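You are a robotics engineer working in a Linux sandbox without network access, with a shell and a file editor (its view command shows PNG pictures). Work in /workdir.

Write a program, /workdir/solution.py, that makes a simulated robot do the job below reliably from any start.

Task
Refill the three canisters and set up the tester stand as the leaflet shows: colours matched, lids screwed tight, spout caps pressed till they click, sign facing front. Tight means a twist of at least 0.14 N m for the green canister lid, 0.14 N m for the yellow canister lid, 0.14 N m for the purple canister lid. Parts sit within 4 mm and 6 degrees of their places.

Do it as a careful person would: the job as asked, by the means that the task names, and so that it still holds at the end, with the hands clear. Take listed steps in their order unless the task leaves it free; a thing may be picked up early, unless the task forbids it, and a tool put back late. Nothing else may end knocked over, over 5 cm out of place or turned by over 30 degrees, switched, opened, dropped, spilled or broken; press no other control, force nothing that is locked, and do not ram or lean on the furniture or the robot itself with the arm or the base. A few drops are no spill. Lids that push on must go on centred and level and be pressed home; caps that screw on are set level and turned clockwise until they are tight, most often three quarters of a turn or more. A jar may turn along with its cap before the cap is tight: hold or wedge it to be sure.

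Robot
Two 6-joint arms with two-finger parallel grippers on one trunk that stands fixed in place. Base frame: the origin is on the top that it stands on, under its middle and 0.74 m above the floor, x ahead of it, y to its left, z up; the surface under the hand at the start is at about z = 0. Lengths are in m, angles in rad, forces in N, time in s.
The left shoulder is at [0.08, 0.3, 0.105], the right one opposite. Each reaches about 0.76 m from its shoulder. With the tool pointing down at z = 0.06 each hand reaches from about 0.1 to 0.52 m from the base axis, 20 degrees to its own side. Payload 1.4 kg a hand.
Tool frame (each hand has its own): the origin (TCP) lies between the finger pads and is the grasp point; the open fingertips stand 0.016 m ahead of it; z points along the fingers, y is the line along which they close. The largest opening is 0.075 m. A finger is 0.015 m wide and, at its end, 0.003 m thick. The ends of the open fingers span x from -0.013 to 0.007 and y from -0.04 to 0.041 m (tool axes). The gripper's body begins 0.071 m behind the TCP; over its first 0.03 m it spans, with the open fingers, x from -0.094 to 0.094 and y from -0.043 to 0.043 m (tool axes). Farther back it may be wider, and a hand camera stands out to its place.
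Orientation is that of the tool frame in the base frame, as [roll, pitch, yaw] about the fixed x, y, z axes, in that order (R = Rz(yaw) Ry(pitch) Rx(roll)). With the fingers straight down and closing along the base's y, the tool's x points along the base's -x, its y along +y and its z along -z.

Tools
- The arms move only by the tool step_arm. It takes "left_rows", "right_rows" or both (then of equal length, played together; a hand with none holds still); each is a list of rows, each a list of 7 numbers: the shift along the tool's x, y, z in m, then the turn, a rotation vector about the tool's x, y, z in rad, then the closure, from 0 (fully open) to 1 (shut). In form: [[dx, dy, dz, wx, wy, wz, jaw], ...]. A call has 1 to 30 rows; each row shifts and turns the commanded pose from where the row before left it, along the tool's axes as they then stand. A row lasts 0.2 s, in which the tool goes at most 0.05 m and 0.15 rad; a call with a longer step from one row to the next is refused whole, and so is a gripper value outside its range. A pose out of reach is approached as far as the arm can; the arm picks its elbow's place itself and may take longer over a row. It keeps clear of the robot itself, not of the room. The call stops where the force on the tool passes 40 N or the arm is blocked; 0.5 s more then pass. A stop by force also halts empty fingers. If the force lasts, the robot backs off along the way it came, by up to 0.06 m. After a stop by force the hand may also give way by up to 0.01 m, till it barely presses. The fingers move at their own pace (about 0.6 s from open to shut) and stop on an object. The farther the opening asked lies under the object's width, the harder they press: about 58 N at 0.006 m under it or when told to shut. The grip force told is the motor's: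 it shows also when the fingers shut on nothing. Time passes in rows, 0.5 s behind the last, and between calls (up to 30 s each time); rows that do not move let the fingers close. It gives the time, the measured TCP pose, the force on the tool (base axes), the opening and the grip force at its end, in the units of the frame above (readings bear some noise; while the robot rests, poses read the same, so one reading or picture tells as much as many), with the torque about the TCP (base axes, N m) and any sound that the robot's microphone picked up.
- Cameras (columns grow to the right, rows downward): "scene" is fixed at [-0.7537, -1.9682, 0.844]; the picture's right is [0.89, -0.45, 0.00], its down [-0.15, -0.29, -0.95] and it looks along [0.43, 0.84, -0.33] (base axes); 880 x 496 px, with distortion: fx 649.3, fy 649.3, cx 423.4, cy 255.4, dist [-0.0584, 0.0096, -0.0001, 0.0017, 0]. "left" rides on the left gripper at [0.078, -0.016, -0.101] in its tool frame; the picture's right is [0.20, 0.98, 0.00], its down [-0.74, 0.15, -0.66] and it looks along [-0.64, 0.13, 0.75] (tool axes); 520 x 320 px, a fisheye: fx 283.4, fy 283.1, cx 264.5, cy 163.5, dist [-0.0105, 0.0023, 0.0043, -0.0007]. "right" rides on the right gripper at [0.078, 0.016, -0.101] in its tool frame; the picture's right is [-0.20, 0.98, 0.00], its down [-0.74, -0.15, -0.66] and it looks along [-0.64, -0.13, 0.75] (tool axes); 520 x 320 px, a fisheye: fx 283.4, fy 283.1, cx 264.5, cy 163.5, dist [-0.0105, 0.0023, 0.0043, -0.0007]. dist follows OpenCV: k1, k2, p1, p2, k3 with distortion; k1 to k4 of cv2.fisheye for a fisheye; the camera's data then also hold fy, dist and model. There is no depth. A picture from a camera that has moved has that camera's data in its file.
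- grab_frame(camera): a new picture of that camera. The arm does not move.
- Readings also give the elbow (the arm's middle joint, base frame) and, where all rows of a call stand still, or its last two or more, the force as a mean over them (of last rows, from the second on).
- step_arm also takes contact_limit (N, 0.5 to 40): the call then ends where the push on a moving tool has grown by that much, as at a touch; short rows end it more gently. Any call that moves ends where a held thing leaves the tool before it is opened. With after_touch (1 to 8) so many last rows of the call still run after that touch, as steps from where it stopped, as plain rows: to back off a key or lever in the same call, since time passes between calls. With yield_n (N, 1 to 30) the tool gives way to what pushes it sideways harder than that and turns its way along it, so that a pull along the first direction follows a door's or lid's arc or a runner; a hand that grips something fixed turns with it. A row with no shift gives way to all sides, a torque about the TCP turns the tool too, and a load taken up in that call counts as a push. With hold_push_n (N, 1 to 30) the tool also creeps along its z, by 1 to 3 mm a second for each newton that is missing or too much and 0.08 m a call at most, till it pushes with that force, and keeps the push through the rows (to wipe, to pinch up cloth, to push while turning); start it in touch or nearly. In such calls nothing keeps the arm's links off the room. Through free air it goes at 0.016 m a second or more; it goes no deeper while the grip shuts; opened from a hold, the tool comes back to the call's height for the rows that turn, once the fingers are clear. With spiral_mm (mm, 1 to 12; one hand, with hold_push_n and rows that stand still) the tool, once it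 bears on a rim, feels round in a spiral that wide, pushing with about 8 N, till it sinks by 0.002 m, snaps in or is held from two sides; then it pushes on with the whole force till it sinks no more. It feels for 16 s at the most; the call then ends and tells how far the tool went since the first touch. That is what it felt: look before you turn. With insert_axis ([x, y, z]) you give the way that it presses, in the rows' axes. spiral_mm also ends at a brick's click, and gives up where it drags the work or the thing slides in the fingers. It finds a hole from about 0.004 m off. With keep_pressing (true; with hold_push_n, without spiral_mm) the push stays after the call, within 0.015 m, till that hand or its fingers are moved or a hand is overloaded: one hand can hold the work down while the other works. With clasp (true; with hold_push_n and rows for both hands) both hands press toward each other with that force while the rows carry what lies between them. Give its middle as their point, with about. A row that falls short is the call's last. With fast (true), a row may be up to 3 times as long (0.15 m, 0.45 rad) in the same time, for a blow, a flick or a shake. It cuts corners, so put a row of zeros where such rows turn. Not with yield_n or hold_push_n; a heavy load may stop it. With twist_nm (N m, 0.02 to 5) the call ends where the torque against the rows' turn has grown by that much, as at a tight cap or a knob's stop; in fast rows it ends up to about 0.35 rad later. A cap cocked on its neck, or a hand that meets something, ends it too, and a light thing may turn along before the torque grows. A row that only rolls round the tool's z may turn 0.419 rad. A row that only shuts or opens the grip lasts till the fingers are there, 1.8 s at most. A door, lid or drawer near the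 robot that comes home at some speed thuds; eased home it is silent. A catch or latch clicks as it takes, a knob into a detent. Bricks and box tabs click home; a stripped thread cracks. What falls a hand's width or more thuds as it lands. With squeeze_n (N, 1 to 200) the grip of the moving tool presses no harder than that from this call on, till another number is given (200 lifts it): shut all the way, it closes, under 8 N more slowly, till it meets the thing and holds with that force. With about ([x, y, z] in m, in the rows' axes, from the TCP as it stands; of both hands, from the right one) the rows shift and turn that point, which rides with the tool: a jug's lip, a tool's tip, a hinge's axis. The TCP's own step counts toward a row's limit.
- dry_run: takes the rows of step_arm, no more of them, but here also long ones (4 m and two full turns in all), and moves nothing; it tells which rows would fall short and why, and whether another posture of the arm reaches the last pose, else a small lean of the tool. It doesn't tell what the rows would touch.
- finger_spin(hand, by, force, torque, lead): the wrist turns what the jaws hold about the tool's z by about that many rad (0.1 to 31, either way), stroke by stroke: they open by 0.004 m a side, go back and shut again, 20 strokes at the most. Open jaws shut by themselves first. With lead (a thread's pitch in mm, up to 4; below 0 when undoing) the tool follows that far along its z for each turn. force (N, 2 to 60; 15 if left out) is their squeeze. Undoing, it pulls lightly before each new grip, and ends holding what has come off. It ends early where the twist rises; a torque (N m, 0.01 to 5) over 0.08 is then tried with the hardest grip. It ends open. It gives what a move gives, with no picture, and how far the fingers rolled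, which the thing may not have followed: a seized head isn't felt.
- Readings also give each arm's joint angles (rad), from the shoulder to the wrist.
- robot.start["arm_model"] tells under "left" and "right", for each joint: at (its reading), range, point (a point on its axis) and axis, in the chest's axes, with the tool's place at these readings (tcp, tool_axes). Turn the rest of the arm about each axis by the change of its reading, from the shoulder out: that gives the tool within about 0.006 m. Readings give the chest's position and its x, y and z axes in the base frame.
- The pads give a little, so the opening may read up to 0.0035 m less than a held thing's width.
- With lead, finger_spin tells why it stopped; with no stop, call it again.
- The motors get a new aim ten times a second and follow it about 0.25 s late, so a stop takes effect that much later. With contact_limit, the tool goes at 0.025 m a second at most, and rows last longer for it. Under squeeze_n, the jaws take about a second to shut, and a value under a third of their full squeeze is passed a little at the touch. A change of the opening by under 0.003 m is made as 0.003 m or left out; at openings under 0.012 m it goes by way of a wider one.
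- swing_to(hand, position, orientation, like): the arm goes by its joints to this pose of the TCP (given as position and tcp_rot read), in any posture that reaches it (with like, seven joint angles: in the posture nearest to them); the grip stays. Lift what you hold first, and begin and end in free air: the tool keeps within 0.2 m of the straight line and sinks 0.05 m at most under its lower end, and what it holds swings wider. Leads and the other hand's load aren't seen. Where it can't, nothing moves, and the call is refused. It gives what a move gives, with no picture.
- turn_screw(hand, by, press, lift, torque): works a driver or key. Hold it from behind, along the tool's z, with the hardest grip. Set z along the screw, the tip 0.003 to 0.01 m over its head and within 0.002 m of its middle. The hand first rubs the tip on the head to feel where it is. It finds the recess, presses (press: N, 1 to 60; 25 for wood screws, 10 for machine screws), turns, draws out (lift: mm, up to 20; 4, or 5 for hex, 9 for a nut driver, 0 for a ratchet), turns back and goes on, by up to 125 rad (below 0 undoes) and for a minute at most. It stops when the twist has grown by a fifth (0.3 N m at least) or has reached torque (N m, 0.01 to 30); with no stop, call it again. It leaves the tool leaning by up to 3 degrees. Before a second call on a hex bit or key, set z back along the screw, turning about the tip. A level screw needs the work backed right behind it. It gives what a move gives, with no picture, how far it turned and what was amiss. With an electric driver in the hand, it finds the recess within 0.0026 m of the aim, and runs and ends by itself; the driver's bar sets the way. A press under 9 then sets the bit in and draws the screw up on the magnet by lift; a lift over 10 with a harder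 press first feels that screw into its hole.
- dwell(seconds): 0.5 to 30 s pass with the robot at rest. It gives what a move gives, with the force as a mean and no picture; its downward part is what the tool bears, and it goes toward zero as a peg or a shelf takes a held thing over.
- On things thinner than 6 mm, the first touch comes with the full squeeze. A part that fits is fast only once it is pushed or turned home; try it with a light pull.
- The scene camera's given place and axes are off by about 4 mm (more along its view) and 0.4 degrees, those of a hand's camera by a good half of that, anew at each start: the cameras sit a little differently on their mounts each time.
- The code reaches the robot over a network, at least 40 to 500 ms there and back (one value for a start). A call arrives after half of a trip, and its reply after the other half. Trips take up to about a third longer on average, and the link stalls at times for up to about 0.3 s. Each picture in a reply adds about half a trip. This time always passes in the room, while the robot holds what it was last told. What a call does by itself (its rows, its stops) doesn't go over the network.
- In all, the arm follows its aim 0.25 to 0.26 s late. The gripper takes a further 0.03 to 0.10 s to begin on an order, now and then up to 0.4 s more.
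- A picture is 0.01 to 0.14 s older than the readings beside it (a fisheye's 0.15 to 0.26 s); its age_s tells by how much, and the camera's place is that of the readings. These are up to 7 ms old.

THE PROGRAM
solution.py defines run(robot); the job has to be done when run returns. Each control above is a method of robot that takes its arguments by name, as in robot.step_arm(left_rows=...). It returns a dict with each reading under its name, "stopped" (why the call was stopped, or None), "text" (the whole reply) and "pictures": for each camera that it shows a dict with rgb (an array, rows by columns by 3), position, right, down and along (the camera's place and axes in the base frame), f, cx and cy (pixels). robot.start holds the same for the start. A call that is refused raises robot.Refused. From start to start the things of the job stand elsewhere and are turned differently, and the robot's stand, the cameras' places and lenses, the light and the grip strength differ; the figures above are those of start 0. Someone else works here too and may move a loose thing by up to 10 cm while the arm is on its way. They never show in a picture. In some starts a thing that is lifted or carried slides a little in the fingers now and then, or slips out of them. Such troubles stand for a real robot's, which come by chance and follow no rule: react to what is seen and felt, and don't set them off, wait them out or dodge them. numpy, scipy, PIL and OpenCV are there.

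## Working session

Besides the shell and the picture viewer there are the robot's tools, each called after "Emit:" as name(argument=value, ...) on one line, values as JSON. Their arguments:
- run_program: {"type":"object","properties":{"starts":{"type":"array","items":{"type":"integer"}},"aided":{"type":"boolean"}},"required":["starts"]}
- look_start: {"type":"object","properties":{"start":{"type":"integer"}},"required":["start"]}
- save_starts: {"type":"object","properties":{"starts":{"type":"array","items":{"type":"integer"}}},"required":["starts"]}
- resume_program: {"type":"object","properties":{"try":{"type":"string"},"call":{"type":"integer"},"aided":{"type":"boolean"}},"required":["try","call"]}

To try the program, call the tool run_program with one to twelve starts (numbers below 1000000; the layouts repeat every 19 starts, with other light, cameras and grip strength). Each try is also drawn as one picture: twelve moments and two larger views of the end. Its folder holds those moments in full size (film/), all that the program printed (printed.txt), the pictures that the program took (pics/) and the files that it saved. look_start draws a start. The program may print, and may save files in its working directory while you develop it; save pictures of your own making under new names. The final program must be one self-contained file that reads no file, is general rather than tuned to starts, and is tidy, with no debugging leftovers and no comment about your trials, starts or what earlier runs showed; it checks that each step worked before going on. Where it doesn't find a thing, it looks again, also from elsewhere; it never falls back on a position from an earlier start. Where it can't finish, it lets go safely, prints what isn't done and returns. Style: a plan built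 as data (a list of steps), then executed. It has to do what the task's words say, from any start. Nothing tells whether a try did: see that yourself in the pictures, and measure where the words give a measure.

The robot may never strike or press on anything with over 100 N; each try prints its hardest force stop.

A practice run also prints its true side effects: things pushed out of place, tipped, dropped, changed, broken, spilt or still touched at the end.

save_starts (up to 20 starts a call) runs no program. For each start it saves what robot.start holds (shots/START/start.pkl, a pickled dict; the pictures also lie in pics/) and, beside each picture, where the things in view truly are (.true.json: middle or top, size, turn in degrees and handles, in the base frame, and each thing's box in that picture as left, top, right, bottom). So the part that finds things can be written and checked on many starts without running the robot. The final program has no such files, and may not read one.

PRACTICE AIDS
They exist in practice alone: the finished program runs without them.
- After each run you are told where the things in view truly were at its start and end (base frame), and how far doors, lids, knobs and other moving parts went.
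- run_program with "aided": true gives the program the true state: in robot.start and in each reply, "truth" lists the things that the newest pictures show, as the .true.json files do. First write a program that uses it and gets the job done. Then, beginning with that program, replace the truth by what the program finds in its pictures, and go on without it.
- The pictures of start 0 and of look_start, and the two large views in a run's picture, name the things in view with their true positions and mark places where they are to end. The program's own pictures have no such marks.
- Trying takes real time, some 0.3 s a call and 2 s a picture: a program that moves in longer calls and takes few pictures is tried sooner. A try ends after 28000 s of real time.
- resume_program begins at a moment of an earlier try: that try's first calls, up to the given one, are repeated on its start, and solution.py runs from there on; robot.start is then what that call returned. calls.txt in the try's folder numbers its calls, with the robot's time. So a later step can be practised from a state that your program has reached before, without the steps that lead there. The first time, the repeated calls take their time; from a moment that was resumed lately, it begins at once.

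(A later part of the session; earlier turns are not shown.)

View /workdir/pics/a.png

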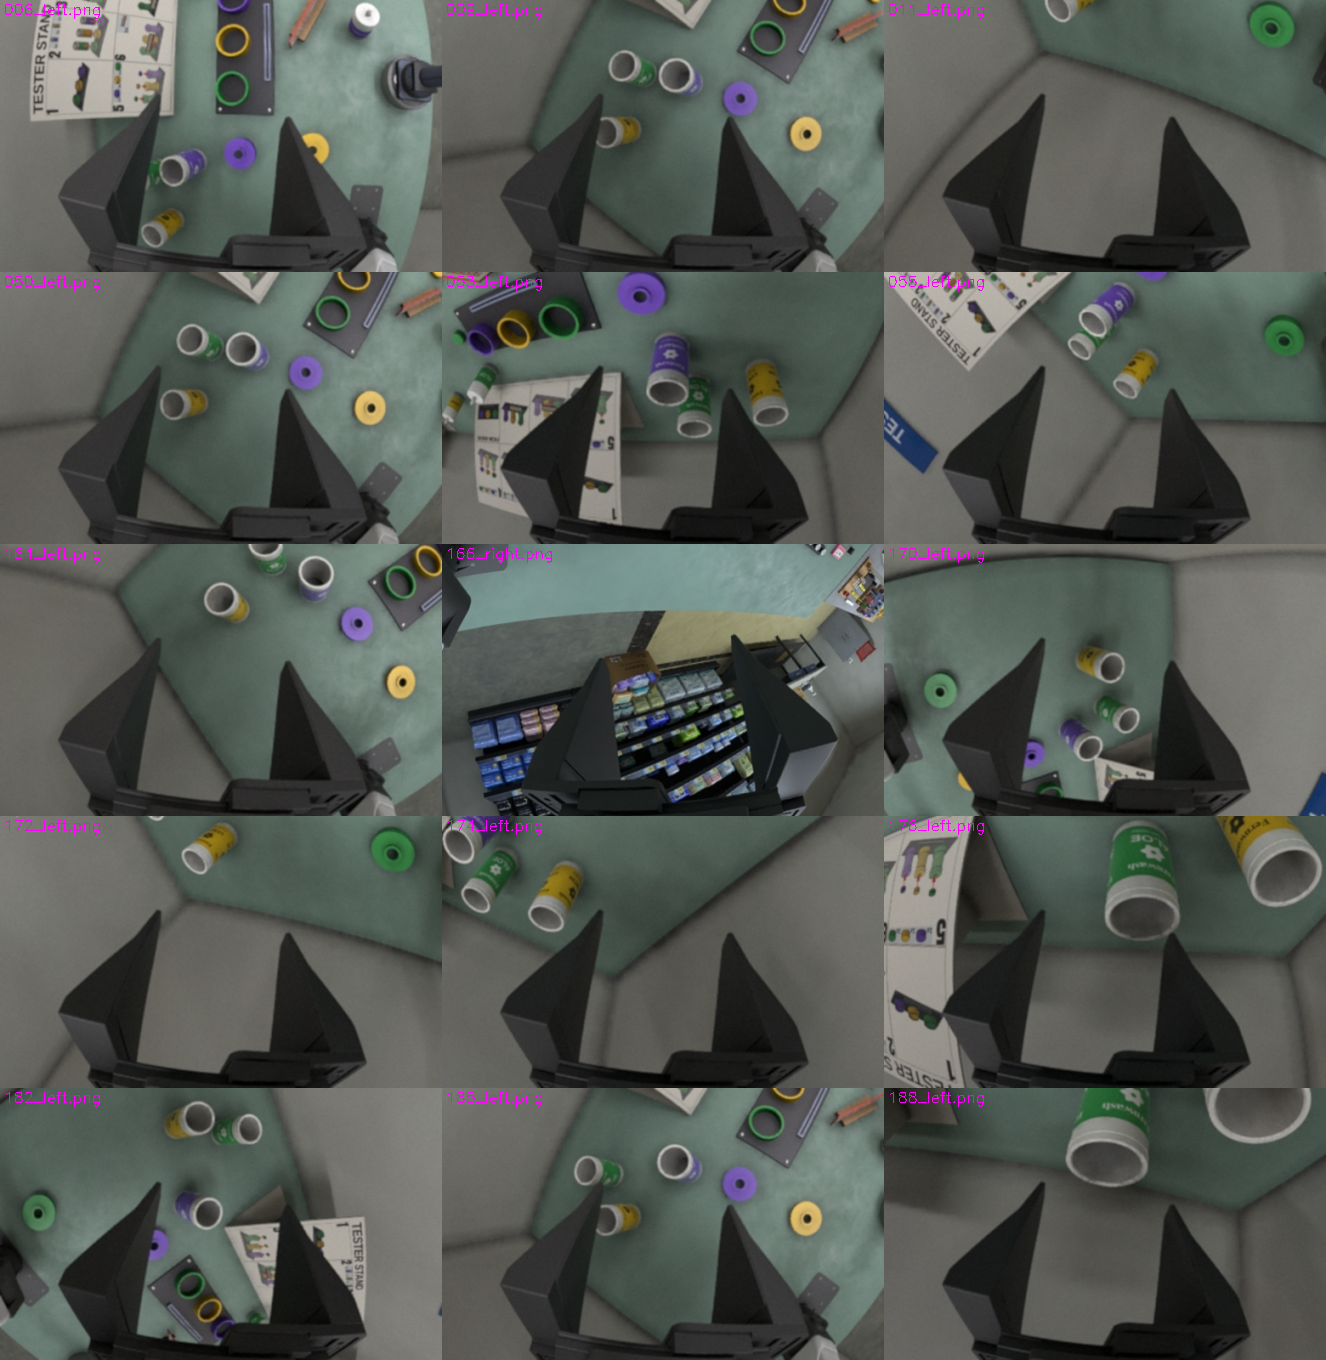

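```bash
cd /workdir && cmp solution.py dev/final_v47.py && echo same && wc -l solution.py && ls -d tries/* runs/* 2>/dev/null | tail -15; ls; cat dev/harness.py | head -120
```

```text
same
1585 solution.py
runs/056_start110
runs/056_start111
runs/057_start111
runs/058_start112
runs/058_start113
runs/058_start114
runs/058_start115
runs/058_start116
runs/058_start117
runs/058_start118
runs/058_start126
runs/058_start127
runs/058_start128
runs/058_start129
runs/058_start130
dev
pics
runs
shots
solution.py
start0
import sys,os,pickle,time,traceback,shutil,glob,inspect
from dbg import *
S.Link.__getstate__=lambda s:{**s.__dict__,'robot':None,'reading':{k:v for k,v in s.reading.items() if k!='pictures'}}
KLOG=[];N=[0];LOG=[];TRUTH={}
def caller():
    return '/'.join(f.function for f in inspect.stack()[2:9][::-1] if f.filename.endswith('sol.py') and f.function not in('call','play','wrap'))[-22:]
_call=S.Link.call
def call(self,name,**kw):
    N[0]+=1
    r=_call(self,name,**kw)
    if 'truth' in r: TRUTH.clear();TRUTH.update({t['name']:t for t in r['truth']})
    LOG.append((N[0],name,kw,{k:v for k,v in r.items() if k!='pictures'},None))
    if name!='grab_frame':
        for a in JOB[0].arms:
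            if kw.get('hand')==a.side or a.side+'_rows' in kw or name=='dwell':
                if not r['stopped']: KLOG.append((N[0],a.side,a.joints,a.solve(a.base_error()@a.aim@S.twist_pose(a.errors[S.TOOL]),-1),a.errors.copy(),a.read('contact_force'),a.read('wrist_torque'),a.chain(a.joints)))
                o={k:(np.round(v,3).tolist() if isinstance(v,list) else v) for k,v in kw.items() if not k.endswith('_rows') and k!='hand'}
                extra=' '.join(l for l in r['text'].split('\n') if not l.startswith(('left_','right_','chest','time','left joints','right joints')))
                print(f"#{N[0]} {caller()} {name if name!='step_arm' else len(kw[a.side+'_rows'])} {o or ''} {a.side[0]} p{np.round(a.tool[:3,3]*1e3,1)} F{np.round(a.read('contact_force'),0)} M{a.read('wrist_torque')} g{a.gap*1e3:.1f}/{a.read('grip_force')} {extra[:260]}".replace('  ',' '))
    return r
S.Link.call=call
_obs=S.World.observe;FOCUS=[None];JOB=[None]
def observe(self,arm,pic):
    os.makedirs('snap',exist_ok=True);pickle.dump((self,arm,pic.data,dict(TRUTH)),open(f'snap/{N[0]:04d}.pkl','wb'))
    c0=arm.camera;seen=_obs(self,arm,pic);D=S.inverse(c0)@arm.camera
    os.makedirs('ov',exist_ok=True);cv2.imwrite(f'ov/{N[0]:04d}.jpg',draw(self,arm,pic,seen,1.5)[...,::-1])
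    f=FOCUS[0];msg=''
    if f is not None and f.place is not None:
        seat=f.seat
        def rel(P):
            R=S.inverse(seat.pose())@P;return f"{np.round(R[:3,3]*1e3,1)} tilt{np.degrees(R[:2,2]).round(1)}"
        if seat.support.place is not None and S.length(seat.pose()[:2,3]-f.position[:2])<.03: msg+=' seat'+rel(f.pose)
        if f.holder: msg+=f" held{np.round(S.apply(f.place,S.UP*S.GRIPS[f.kind].height)*1e3,1)}"
        t=TRUTH.get(tname(f))
        if t: msg+=f" true{t['centre']} tilt{t['tilt']}"
    print(f"#{N[0]} look {arm.side[0]} d{S.length(D[:3,3])*1e3:.1f}/{np.degrees(S.length(S.turn_vector(D[:3,:3]))):.2f} [{' '.join((p.colour or ' ')[0]+p.kind[:3] for p in seen)}]{msg}".replace('  ',' '))
    return seen
S.World.observe=observe
_rf=S.World.refit
def refit(self,arm,pic,part,places,spread,share):
    a=part.place;r=_rf(self,arm,pic,part,places,spread,share)
    if r and a is not None:
        D=part.place@S.inverse(a);print('   REFIT',part.name,'shift',((S.apply(D,S.PAD)-S.PAD if part.holder else part.place[:3,3]-a[:3,3])*1e3).round(1),'turn',np.degrees(S.turn_vector(D[:3,:3])).round(1))
        os.makedirs('ov',exist_ok=True);cv2.imwrite(f'ov/{N[0]:04d}.jpg',draw(self,arm,pic,[part],1.5)[...,::-1])
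    else: print('   REFIT',part.name,r)
    return r
S.World.refit=refit
def save(job):
    pickle.dump((job,N[0]),open(f'ck{N[0]:04d}.pkl','wb'))
def load(robot,fn):
    job,N[0]=pickle.load(open(fn,'rb'));job.link.robot=robot;job.link.snapped=getattr(job.link,'snapped',False);job.upset=getattr(job,'upset',False);job.planner=S.Planner(job.world)
    upgrade(job.world)
    for a in job.arms: a.limits[2,0]=S.LEAST_BEND
    job.link.reading.update({k:v for k,v in robot.start.items() if k!='pictures'});JOB[0]=job;return job
def new(robot):
    JOB[0]=S.Job(robot);shutil.copy('/workdir/dev/sol.py','sol_used.py');return JOB[0]
_T=S.Trouble.__init__
TR=[]
def _ti(self,*a): Exception.__init__(self,*a);print('!! TROUBLE',*a);TR.append(f'{N[0]}:{a[0][-45:]}')
S.Trouble.__init__=_ti
_att=S.Job.attempt
STOP=[True]
def attempt(self,action,*args):
    save(self);print(f'== {action.__name__} {[a.name for a in args]} after call {N[0]} t={self.link.reading["time"]:.0f}')
    FOCUS[0]=args[0] if args else None
    ok=_att(self,action,*args)
    if not ok and STOP[0]: save(self);raise RuntimeError('step failed')
    return ok
S.Job.attempt=attempt
def step(job,name,*args): job.attempt(getattr(S.Job,name),*([job.world.part(*args)] if args else []))
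def rest(job,name,kind,colour):
    job.execute(S.PLAN[[(a.__name__,k,c) for a,k,c in S.PLAN].index((name,kind,colour)):])
def full(robot):
    job=new(robot);job.attempt(S.Job.survey);job.execute(S.PLAN);save(job)
def guard(f):
    def run(robot):
        out=sys.stdout;sys.stdout=open('trace.txt','w',buffering=1)
        try: f(robot);msg='ok'
        except Exception: print(traceback.format_exc()[-700:]);msg=traceback.format_exc()[-80:]
        sys.stdout=out;pickle.dump(LOG,open('log.pkl','wb'));pickle.dump(KLOG,open('klog.pkl','wb'));print(msg,N[0],TR[:6])
    return run
def auto(robot,*runs):
    """load the checkpoint whose time matches the resumed moment"""
    for r in runs:
        for fn in sorted(glob.glob(f'/workdir/runs/{r}/ck*.pkl')):
            j=pickle.load(open(fn,'rb'))[0]
            if abs(j.link.reading['time']-robot.start['time'])<1.2 and S.length(np.array(j.link.reading['left_position'])-robot.start['left_position'])<.003:
                print('loaded',fn);return load(robot,fn)
    raise RuntimeError('no checkpoint')
```

```bash
cd /workdir && sed -n 1,420p solution.py
```

```text
"""Refill the three wipes canisters and set up the tester stand as its leaflet shows.

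The hand cameras find every part by fitting its outline to the edges in their pictures.
One Kalman filter holds the parts' poses together with the errors of both arms' readings,
so each picture also calibrates the arm that took it. The job is a list of steps, and each
step is checked by sight or feel before the next begins. Units are m, rad, N and s.
"""
import itertools
from collections import namedtuple

import cv2
import numpy as np
from scipy.ndimage import binary_closing, minimum_filter1d
from scipy.spatial.distance import cdist
from scipy.spatial.transform import Rotation

COLOURS = ("green", "yellow", "purple")
UP = np.array([0.0, 0.0, 1.0])
HEADINGS = np.radians(np.arange(-180, 180, 15))


class Trouble(Exception):
    """An action did not work out; the step may be tried again."""


class NoRoute(Trouble):
    """The arm cannot get there without touching something."""


# ---------------------------------------------------------------- poses

def turn(vector):
    return cv2.Rodrigues(np.asarray(vector, float))[0]


def turn_vector(matrix):
    return Rotation.from_matrix(matrix).as_rotvec()


def pose(position=(0, 0, 0), axes=np.eye(3)):
    result = np.eye(4)
    result[:3, :3], result[:3, 3] = axes, position
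    return result


def inverse(frame):
    return pose(-frame[:3, :3].T @ frame[:3, 3], frame[:3, :3].T)


def twist_pose(twist):
    return pose(twist[:3], turn(twist[3:]))


def adjoint(frame):
    """Takes a small shift and turn in the frame's own axes to the outer axes."""
    axes = frame[:3, :3]
    return np.block([[axes, np.cross(frame[:3, 3], axes.T).T], [np.zeros((3, 3)), axes]])


def apply(frame, points):
    return np.asarray(points) @ frame[:3, :3].T + frame[:3, 3]


def shifted(frame, shift):
    return pose(frame[:3, 3] + shift, frame[:3, :3])


def turned(frame, vector, pivot):
    axes = turn(vector)
    return pose(pivot - axes @ pivot, axes) @ frame


def blend(first, second, share):
    swing = turn_vector(second[:3, :3] @ first[:3, :3].T)
    return pose(first[:3, 3] + share * (second[:3, 3] - first[:3, 3]), turn(share * swing) @ first[:3, :3])


def nearest_axes(columns):
    left, _, right = np.linalg.svd(np.array(columns, float).T)
    return left @ right


def tool_axes(heading, lean):
    """Fingers down, leaning towards the heading and closing across it."""
    return turn(UP * heading) @ turn([0, -lean, 0]) @ np.diag([-1.0, 1.0, -1.0])


def lean_of(frame):
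    """The angle between a frame's z and the vertical."""
    return float(np.arccos(np.clip(frame[2, 2], -1, 1)))


def length(vector):
    return float(np.linalg.norm(vector))


# ---------------------------------------------------------------- the parts' shapes
# Each has its origin under its middle, with z up. An edge's shade names what lies on its
# inner side: a colour, "own" for the part's colour, "light", "dark" or "any".

Tube = namedtuple("Tube", "y inner outer bottom top")
Box = namedtuple("Box", "low high")
Circle = namedtuple("Circle", "y radius z outward upward shade")
Flank = namedtuple("Flank", "radius bottom top shade")
Line = namedtuple("Line", "start end inward facing shade")
Shape = namedtuple("Shape", "solids edges width height colour_z")

RING_Y = {"green": 0.095, "yellow": 0.0, "purple": -0.095}
PLATE_Z, RING_Z, SLOT_X, RAIL_Z, BLOCK_SLOT_Z = 0.006, 0.03, -0.066, 0.0153, 0.005
SIGN_END = 0.075


def rectangle(x0, x1, y, z, sense, shade, facing=0):
    """Four level edges. With facing, each counts only from its outer (1) or inner (-1) side."""
    sides = [((x0, -y), (x0, y), (1, 0)), ((x1, -y), (x1, y), (-1, 0)),
             ((x0, y), (x1, y), (0, -1)), ((x0, -y), (x1, -y), (0, 1))]
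    return [Line((*a, z), (*b, z), (sense * u, sense * v, 0), (-facing * u, -facing * v, 0) if facing else UP, shade)
            for a, b, (u, v) in sides]


def stand_shape():
    solids = [Box((-0.078, -0.145, 0), (0.039, 0.145, PLATE_Z)),
              Box((SLOT_X - 0.006, -0.08, 0), (SLOT_X + 0.006, 0.08, RAIL_Z))]
    edges = (rectangle(-0.0775, 0.0391, 0.1444, PLATE_Z, 1, "dark", -1) + rectangle(-0.0775, 0.0391, 0.1444, 0, 1, "dark", 1)
             + rectangle(SLOT_X - 0.006, SLOT_X + 0.006, 0.0796, RAIL_Z, 1, "light")
             + rectangle(SLOT_X - 0.0019, SLOT_X + 0.0019, 0.0755, RAIL_Z, -1, "light"))
    for colour, y in RING_Y.items():
        solids.append(Tube(y, 0.0282, 0.032, 0, RING_Z - 0.0005))
        edges += [Circle(y, 0.032, RING_Z, -1, 0, colour), Circle(y, 0.0276, RING_Z - 0.002, 1, 0, colour),
                  Circle(y, 0.032, PLATE_Z, 0, 1, colour), Circle(y, 0.0277, PLATE_Z, 0, 1, colour)]
    return Shape(solids, edges, 0.29, RING_Z, 0.02)


def sign_shape():
    """A thin red board along y, with its printed face towards -x."""
    x, y, z = 0.0015, SIGN_END, 0.045
    edges = []
    for end in (-y, y):
        edges += [Line((-x, 0, z), (-x, end, z), (1, 0, 0), UP, "own"), Line((x, 0, z), (x, end, z), (-1, 0, 0), (-1, 0, 0), "own"),
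                  Line((-x, end, z), (x, end, z), (0, -np.sign(end), 0), (-1, 0, 0), "own")]
    for side, shade in ((1, "own"), (-1, "any")):
        for end in (-y, y):
            edges += [Line((side * x, 0, 0), (side * x, end, 0), (-side, 0, 1), (side, 0, 0), shade),
                      Line((side * x, end, 0), (side * x, end, z), (0, -np.sign(end), 0), (side, 0, 0), shade)]
    return Shape([Box((-x, -y, 0), (x, y, z))], edges, 2 * x, z, 0.035)


def fingers_shape():
    """The edges of the open fingers that their own camera sees, in the tool frame."""
    edges = []
    for side in (-1, 1):
        edges.append(Line((-0.0088, side * 0.0375, 0.012), (-0.0389, side * 0.0375, -0.03), (1, 0, 0), (1, 0, 0), "dark"))
        edges += [Line((0.0076, side * y0, z0), (0.0076, side * y1, z1), (0, -side, 0), (1, 0, 0), "dark")
                  for y0, z0, y1, z1 in ((0.0396, 0.012, 0.0426, -0.005), (0.0434, -0.012, 0.0549, -0.04))]
    return Shape([], edges, 0, 0, 0.1)


SHAPES = {
    "fingers": fingers_shape(),
    "stand": stand_shape(),
    "sign": sign_shape(),
    "block": Shape([Box((-0.016, -0.05, 0), (0.016, 0.05, 0.015))], [], 0.032, 0.015, 0),
    "canister": Shape([Tube(0, 0.0238, 0.0262, 0, 0.099)],
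                      [Circle(0, 0.0264, 0.0003, 0, 1, "light"), Circle(0, 0.0266, 0.0106, 0, 1, "own"),
                       Circle(0, 0.0267, 0.0814, 0, -1, "own"), Flank(0.0268, 0.015, 0.077, "own"),
                       Circle(0, 0.0268, 0.0999, -1, 0, "light"), Circle(0, 0.0232, 0.0989, 1, 0, "light")], 0.053, 0.1, 0.046),
    "roll": Shape([Tube(0, 0, 0.0212, 0, 0.0816), Tube(0, 0, 0.005, 0, 0.101)],
                  [Circle(0, 0.0219, 0.0157, 0, 1, "own"), Circle(0, 0.0219, 0.0543, 0, -1, "own"), Flank(0.022, 0.019, 0.051, "own"),
                   Flank(0.022, 0.057, 0.079, "any"), Circle(0, 0.0211, 0.0815, -1, 0, "light")], 0.044, 0.101, 0.035),
    "lid": Shape([Tube(0, 0.009, 0.0306, 0, 0.0167), Tube(0, 0.009, 0.012, 0, 0.023)],
                 [Circle(0, 0.0307, 0, 0, 1, "own"), Circle(0, 0.0307, 0.0168, -1, 0, "own"),
                  Circle(0, 0.0088, 0.023, 1, 0, "own")], 0.0612, 0.023, 0.012),
    "cap": Shape([Tube(0, 0, 0.0163, 0, 0.013)],
                 [Circle(0, 0.0163, 0.0003, 0, 1, "own"), Circle(0, 0.0164, 0.013, -1, 0, "own")], 0.0326, 0.014, 0.009),
}


def sample_edge(edge, eye):
    """Points on an edge as seen from the eye, with its direction and the way to its inner side."""
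    if isinstance(edge, Circle):
        angles = np.linspace(0, 2 * np.pi, 48 if edge.radius > 0.01 else 20, endpoint=False)
        out = np.c_[np.cos(angles), np.sin(angles), 0 * angles]
        return out * edge.radius + [0, edge.y, edge.z], np.cross(UP, out), out * edge.outward + UP * edge.upward
    if isinstance(edge, Flank):
        spread = np.arccos(min(1, edge.radius / max(length(eye[:2]), 1e-6)))
        angles = np.arctan2(eye[1], eye[0]) + np.repeat([-spread, spread], 12)
        out = np.c_[np.cos(angles), np.sin(angles), 0 * angles]
        return out * edge.radius + np.outer(np.tile(np.linspace(edge.bottom, edge.top, 12), 2), UP), out * 0 + UP, -out
    run = np.subtract(edge.end, edge.start)
    count = int(np.clip(length(run) / 0.003, 2, 24))
    points = edge.start + np.outer((np.arange(count) + 0.5) / count, run)
    if np.dot(eye - edge.start, edge.facing) < 0:
        points = points[:0]
    return points, points * 0 + run / length(run), points * 0 + edge.inward


def hides(solid, eye, points, grow):
    """Which points the solid, grown by so much, hides from the eye."""
    ray = points - eye
    ray[np.abs(ray) < 1e-9] = 1e-9
    if isinstance(solid, Box):
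        ends = np.array([(np.array(solid.low) - grow - eye) / ray, (np.array(solid.high) + grow - eye) / ray])
        return np.maximum(ends.min(0).max(1), 0) < np.minimum(ends.max(0).min(1), 1)
    ends = np.clip((np.array([[solid.bottom - grow], [solid.top + grow]]) - eye[2]) / ray[:, 2], 0, 1)
    first, last = ends.min(0), ends.max(0)
    start, ray = eye[:2] - [0, solid.y], ray[:, :2]
    closest = np.clip(-(ray @ start) / (ray ** 2).sum(1), first, last)
    radii = np.linalg.norm(start + np.array([first, closest, last])[..., None] * ray, axis=2)
    return (last > first) & (radii[1] < solid.outer + grow) & (radii.max(0) > solid.inner - grow)


def distance_to(solid, points):
    if isinstance(solid, Box):
        outside = np.maximum(solid.low - points, points - solid.high)
    else:
        outside = np.stack([np.hypot(points[..., 0], points[..., 1] - solid.y) - solid.outer,
                            np.maximum(solid.bottom - points[..., 2], points[..., 2] - solid.top)], -1)
    return np.linalg.norm(np.maximum(outside, 0), axis=-1) + np.minimum(outside.max(-1), 0)


def surface_points(solid):
    if isinstance(solid, Box):
        return np.array(list(itertools.product(*map(np.linspace, solid.low, solid.high, (2, 9, 3)))))
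    angles = np.linspace(0, 2 * np.pi, 10, endpoint=False)
    return np.array([[radius * np.cos(a), solid.y + radius * np.sin(a), z] for z in np.linspace(solid.bottom, solid.top, 4)
                     for radius, a in [(0, 0), *itertools.product([solid.outer], angles)]])


class Seat(namedtuple("Seat", "support place entry mouth released")):
    """Where a part is to rest on its support, and at what heights over that it comes in, meets the mouth and is released."""

    def pose(self, above=0.0):
        return self.support.pose @ self.place @ pose(UP * above) if self.support else shifted(self.place, UP * above)

    def release(self):
        return self.pose(self.released)

    def height(self, part):
        return (part.pose - self.pose())[2, 3]

    def has_taken(self, part):
        """Whether the part is level and so far into the mouth that it may be released."""
        x, y, z = (part.pose - self.release())[:3, 3]
        level = lean_of(inverse(self.pose()) @ part.pose) < 0.2
        return level and np.hypot(x, y) < 0.006 and z < max(0.003, 0.35 * (self.mouth - self.released))


class Part:
    """A thing on the bench. While an arm holds it, its place is told in that tool's frame."""

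    def __init__(self, kind, colour=None):
        self.kind, self.colour, self.shape = kind, colour, SHAPES[kind]
        self.name = f"{colour} {kind}" if colour in COLOURS else kind
        self.place = None
        self.lost_at = np.array([0.3, 0, 0])
        self.seat = None
        self.taken_from = None
        self.missed = False
        self.holder = None
        self.support = None
        self.states = None

    @property
    def pose(self):
        return self.holder.tool @ self.place if self.holder else self.place

    @property
    def lost(self):
        return self.missed and self.place is None

    @property
    def handled(self):
        return self.taken_from is not None

    @property
    def hidden(self):
        """A roll in its canister and a cap on its lid show no outline of their own."""
        return bool(self.support) and self.kind in ("roll", "cap")

    @property
    def position(self):
        return self.pose[:3, 3]

    @property
    def fallen(self):
        return lean_of(self.pose) > 0.8

    @property
    def frame(self):
        """The pose, but without its turn if that makes no difference to a grip."""
        return self.pose if self.kind == "sign" or self.fallen else pose(self.position)

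    def lying(self, spot, heading):
        """The pose of a canister or roll on its side at this spot of the bench."""
        axes = turn(UP * heading) @ turn([0, np.pi / 2, 0])
        return pose(spot + UP * self.shape.width / 2, axes) @ pose(-UP * self.shape.colour_z)


# ---------------------------------------------------------------- the arms

JOINTS = [0, 1, 3, 4, 5, 6]
SQUARE = np.array([0, 0, 1, 1, 1, 0]) * np.pi / 2
STIFFNESS = np.array([80, 80, 80, 10, 10, 10])
LEAST_BEND = 0.56
OPEN_GAP = 0.075
# A finger's sections, in the tool frame: z, its two ends in x, and its thickness.
FINGER = [(0.016, -0.007, 0.0075, 0.003), (0.0, -0.018, 0.0075, 0.005), (-0.015, -0.029, 0.008, 0.008),
          (-0.03, -0.041, 0.008, 0.014), (-0.045, -0.062, 0.008, 0.023), (-0.06, -0.095, 0.008, 0.029)]
PAD = np.array([-0.001, 0.0, 0.008])
# An arm's errors: joint offsets, play in the joints, and the poses of its base and its tool.
OFFSETS, PLAY, BASE, TOOL = (slice(6 * i, 6 * i + 6) for i in range(4))
PLAY_SPREAD = 0.0022
ERROR_SPREAD = np.repeat([0.025, PLAY_SPREAD, 0.007, 0.015, 0.005, 0.01], [6, 6, 3, 3, 3, 3])


def finger_points(gap, side, count=2):
    return np.array([[x, side * (gap / 2 + y), z] for z, back, front, thickness in FINGER
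                     for x in np.linspace(back, front, count) for y in (0, thickness)])


class Arm:
    """One arm: its kinematics, its calibration and the calls that move it."""

    def __init__(self, link, side):
        self.link, self.side = link, side
        start = link.reading
        model, chest = start["arm_model"][side], np.array(start["chest position"])
        self.limits = np.array(model["range"])[JOINTS]
        self.limits[2, 0] = LEAST_BEND
        self.zero = np.array(model["at"])[JOINTS]
        self.pivots = np.array(model["point"])[JOINTS] + chest
        self.axes = np.array([axis / length(axis) for axis in np.array(model["axis"])[JOINTS]])
        self.tip = pose(model["tcp"] + chest, nearest_axes(model["tool_axes"]))
        self.tip, self.pivots, self.axes = self.chain(SQUARE)
        self.zero = SQUARE
        tool = pose(self.read("position"), Rotation.from_euler("xyz", self.read("tcp_rot")).as_matrix())
        camera = start["pictures"][side]
        self.mount = inverse(tool) @ pose(camera["position"], nearest_axes([camera[k] for k in ("right", "down", "along")]))
        self.mount_checked = False
        self.errors = np.zeros(len(ERROR_SPREAD))
        self.states = None
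        self.seen_at = self.joints
        self.aim = self.told
        self.jaw = 0.0
        self.load = None

    def read(self, name):
        return self.link.reading[f"{self.side}_{name}"]

    @property
    def joints(self):
        return np.array(self.read("joint angles"))[JOINTS]

    @property
    def gap(self):
        return self.read("finger_gap")

    @property
    def told(self):
        """The tool's pose by the bare readings."""
        return self.chain(self.joints)[0]

    @property
    def tool(self):
        return self.true_tool(self.joints)

    @property
    def camera(self):
        return self.tool @ self.mount

    def chain(self, joints):
        """The uncalibrated tool pose, and a point on each joint's axis with its direction."""
        frame, pivots, axes = np.eye(4), [], []
        for pivot, axis, angle in zip(self.pivots, self.axes, joints - self.zero):
            pivots.append(apply(frame, pivot))
            axes.append(frame[:3, :3] @ axis)
            frame = frame @ turned(np.eye(4), axis * angle, pivot)
        return frame @ self.tip, np.array(pivots), np.array(axes)

    def base_error(self):
        return pose(self.pivots[0]) @ twist_pose(self.errors[BASE]) @ pose(-self.pivots[0])

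    def true_tool(self, joints):
        frame = self.chain(joints + self.errors[OFFSETS] + self.errors[PLAY])[0]
        return self.base_error() @ frame @ twist_pose(self.errors[TOOL])

    def error_twists(self):
        """How each error moves the hand, as twists in the base frame."""
        _, pivots, axes = self.chain(self.joints + self.errors[OFFSETS])
        joints = adjoint(self.base_error()) @ np.vstack([np.cross(pivots, axes).T, axes.T])
        return np.hstack([joints, joints, adjoint(pose(self.pivots[0])), adjoint(self.tool)])

    def solve(self, tool, margin=0.02):
        """The joint readings that put the tool truly at this pose, or None."""
        frame = inverse(self.base_error()) @ tool @ inverse(twist_pose(self.errors[TOOL])) @ inverse(self.tip)
        base, shoulder, elbow, wrist = self.pivots[:4]
        hub = np.array([*self.pivots[5, :2], self.pivots[4, 2]])
        centre = apply(frame, hub) - base
        heading = np.arctan2(centre[1], centre[0])
        rest = turn(-UP * heading) @ frame[:3, :3]
        pitch = np.arctan2(rest[0, 2], rest[2, 2])
        reach = turn(-UP * heading) @ centre + base - turn([0, pitch, 0]) @ (hub - wrist) - shoulder
        upper, fore = length(elbow - shoulder), length(wrist - elbow)
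        cosine = (reach @ reach - upper ** 2 - fore ** 2) / (2 * upper * fore)
        if abs(cosine) > 0.98:
            return None
        bend = np.arccos(cosine)
        lift = np.arctan2(reach[0], reach[2]) - np.arctan2(fore * np.sin(bend), upper + fore * cosine)
        bend -= np.arctan2((wrist - elbow)[0], (wrist - elbow)[2])
        joints = SQUARE - self.errors[OFFSETS] - self.errors[PLAY] + [
            heading * self.axes[0, 2], lift, bend, pitch - lift - bend,
            np.arcsin(np.clip(-rest[1, 2], -1, 1)) * self.axes[4, 0], np.arctan2(rest[1, 0], rest[1, 1]) * self.axes[5, 2]]
        inside = (joints > self.limits[:, 0] + margin) & (joints < self.limits[:, 1] - margin)
        return joints if inside.all() and abs(joints[4] - SQUARE[4]) < 1.3 else None

    def hand_balls(self, gap):
        """Balls (x, y, z, radius) that cover the fingers, gripper and camera, in the tool frame."""
        points = np.vstack([finger_points(gap, side, 6) for side in (-1, 1)]
                           + [list(itertools.product(np.linspace(-0.098, 0.01, 6), np.linspace(-0.045, 0.045, 5), [-0.063, -0.09]))])
        lens = self.mount[:3, 3]
```

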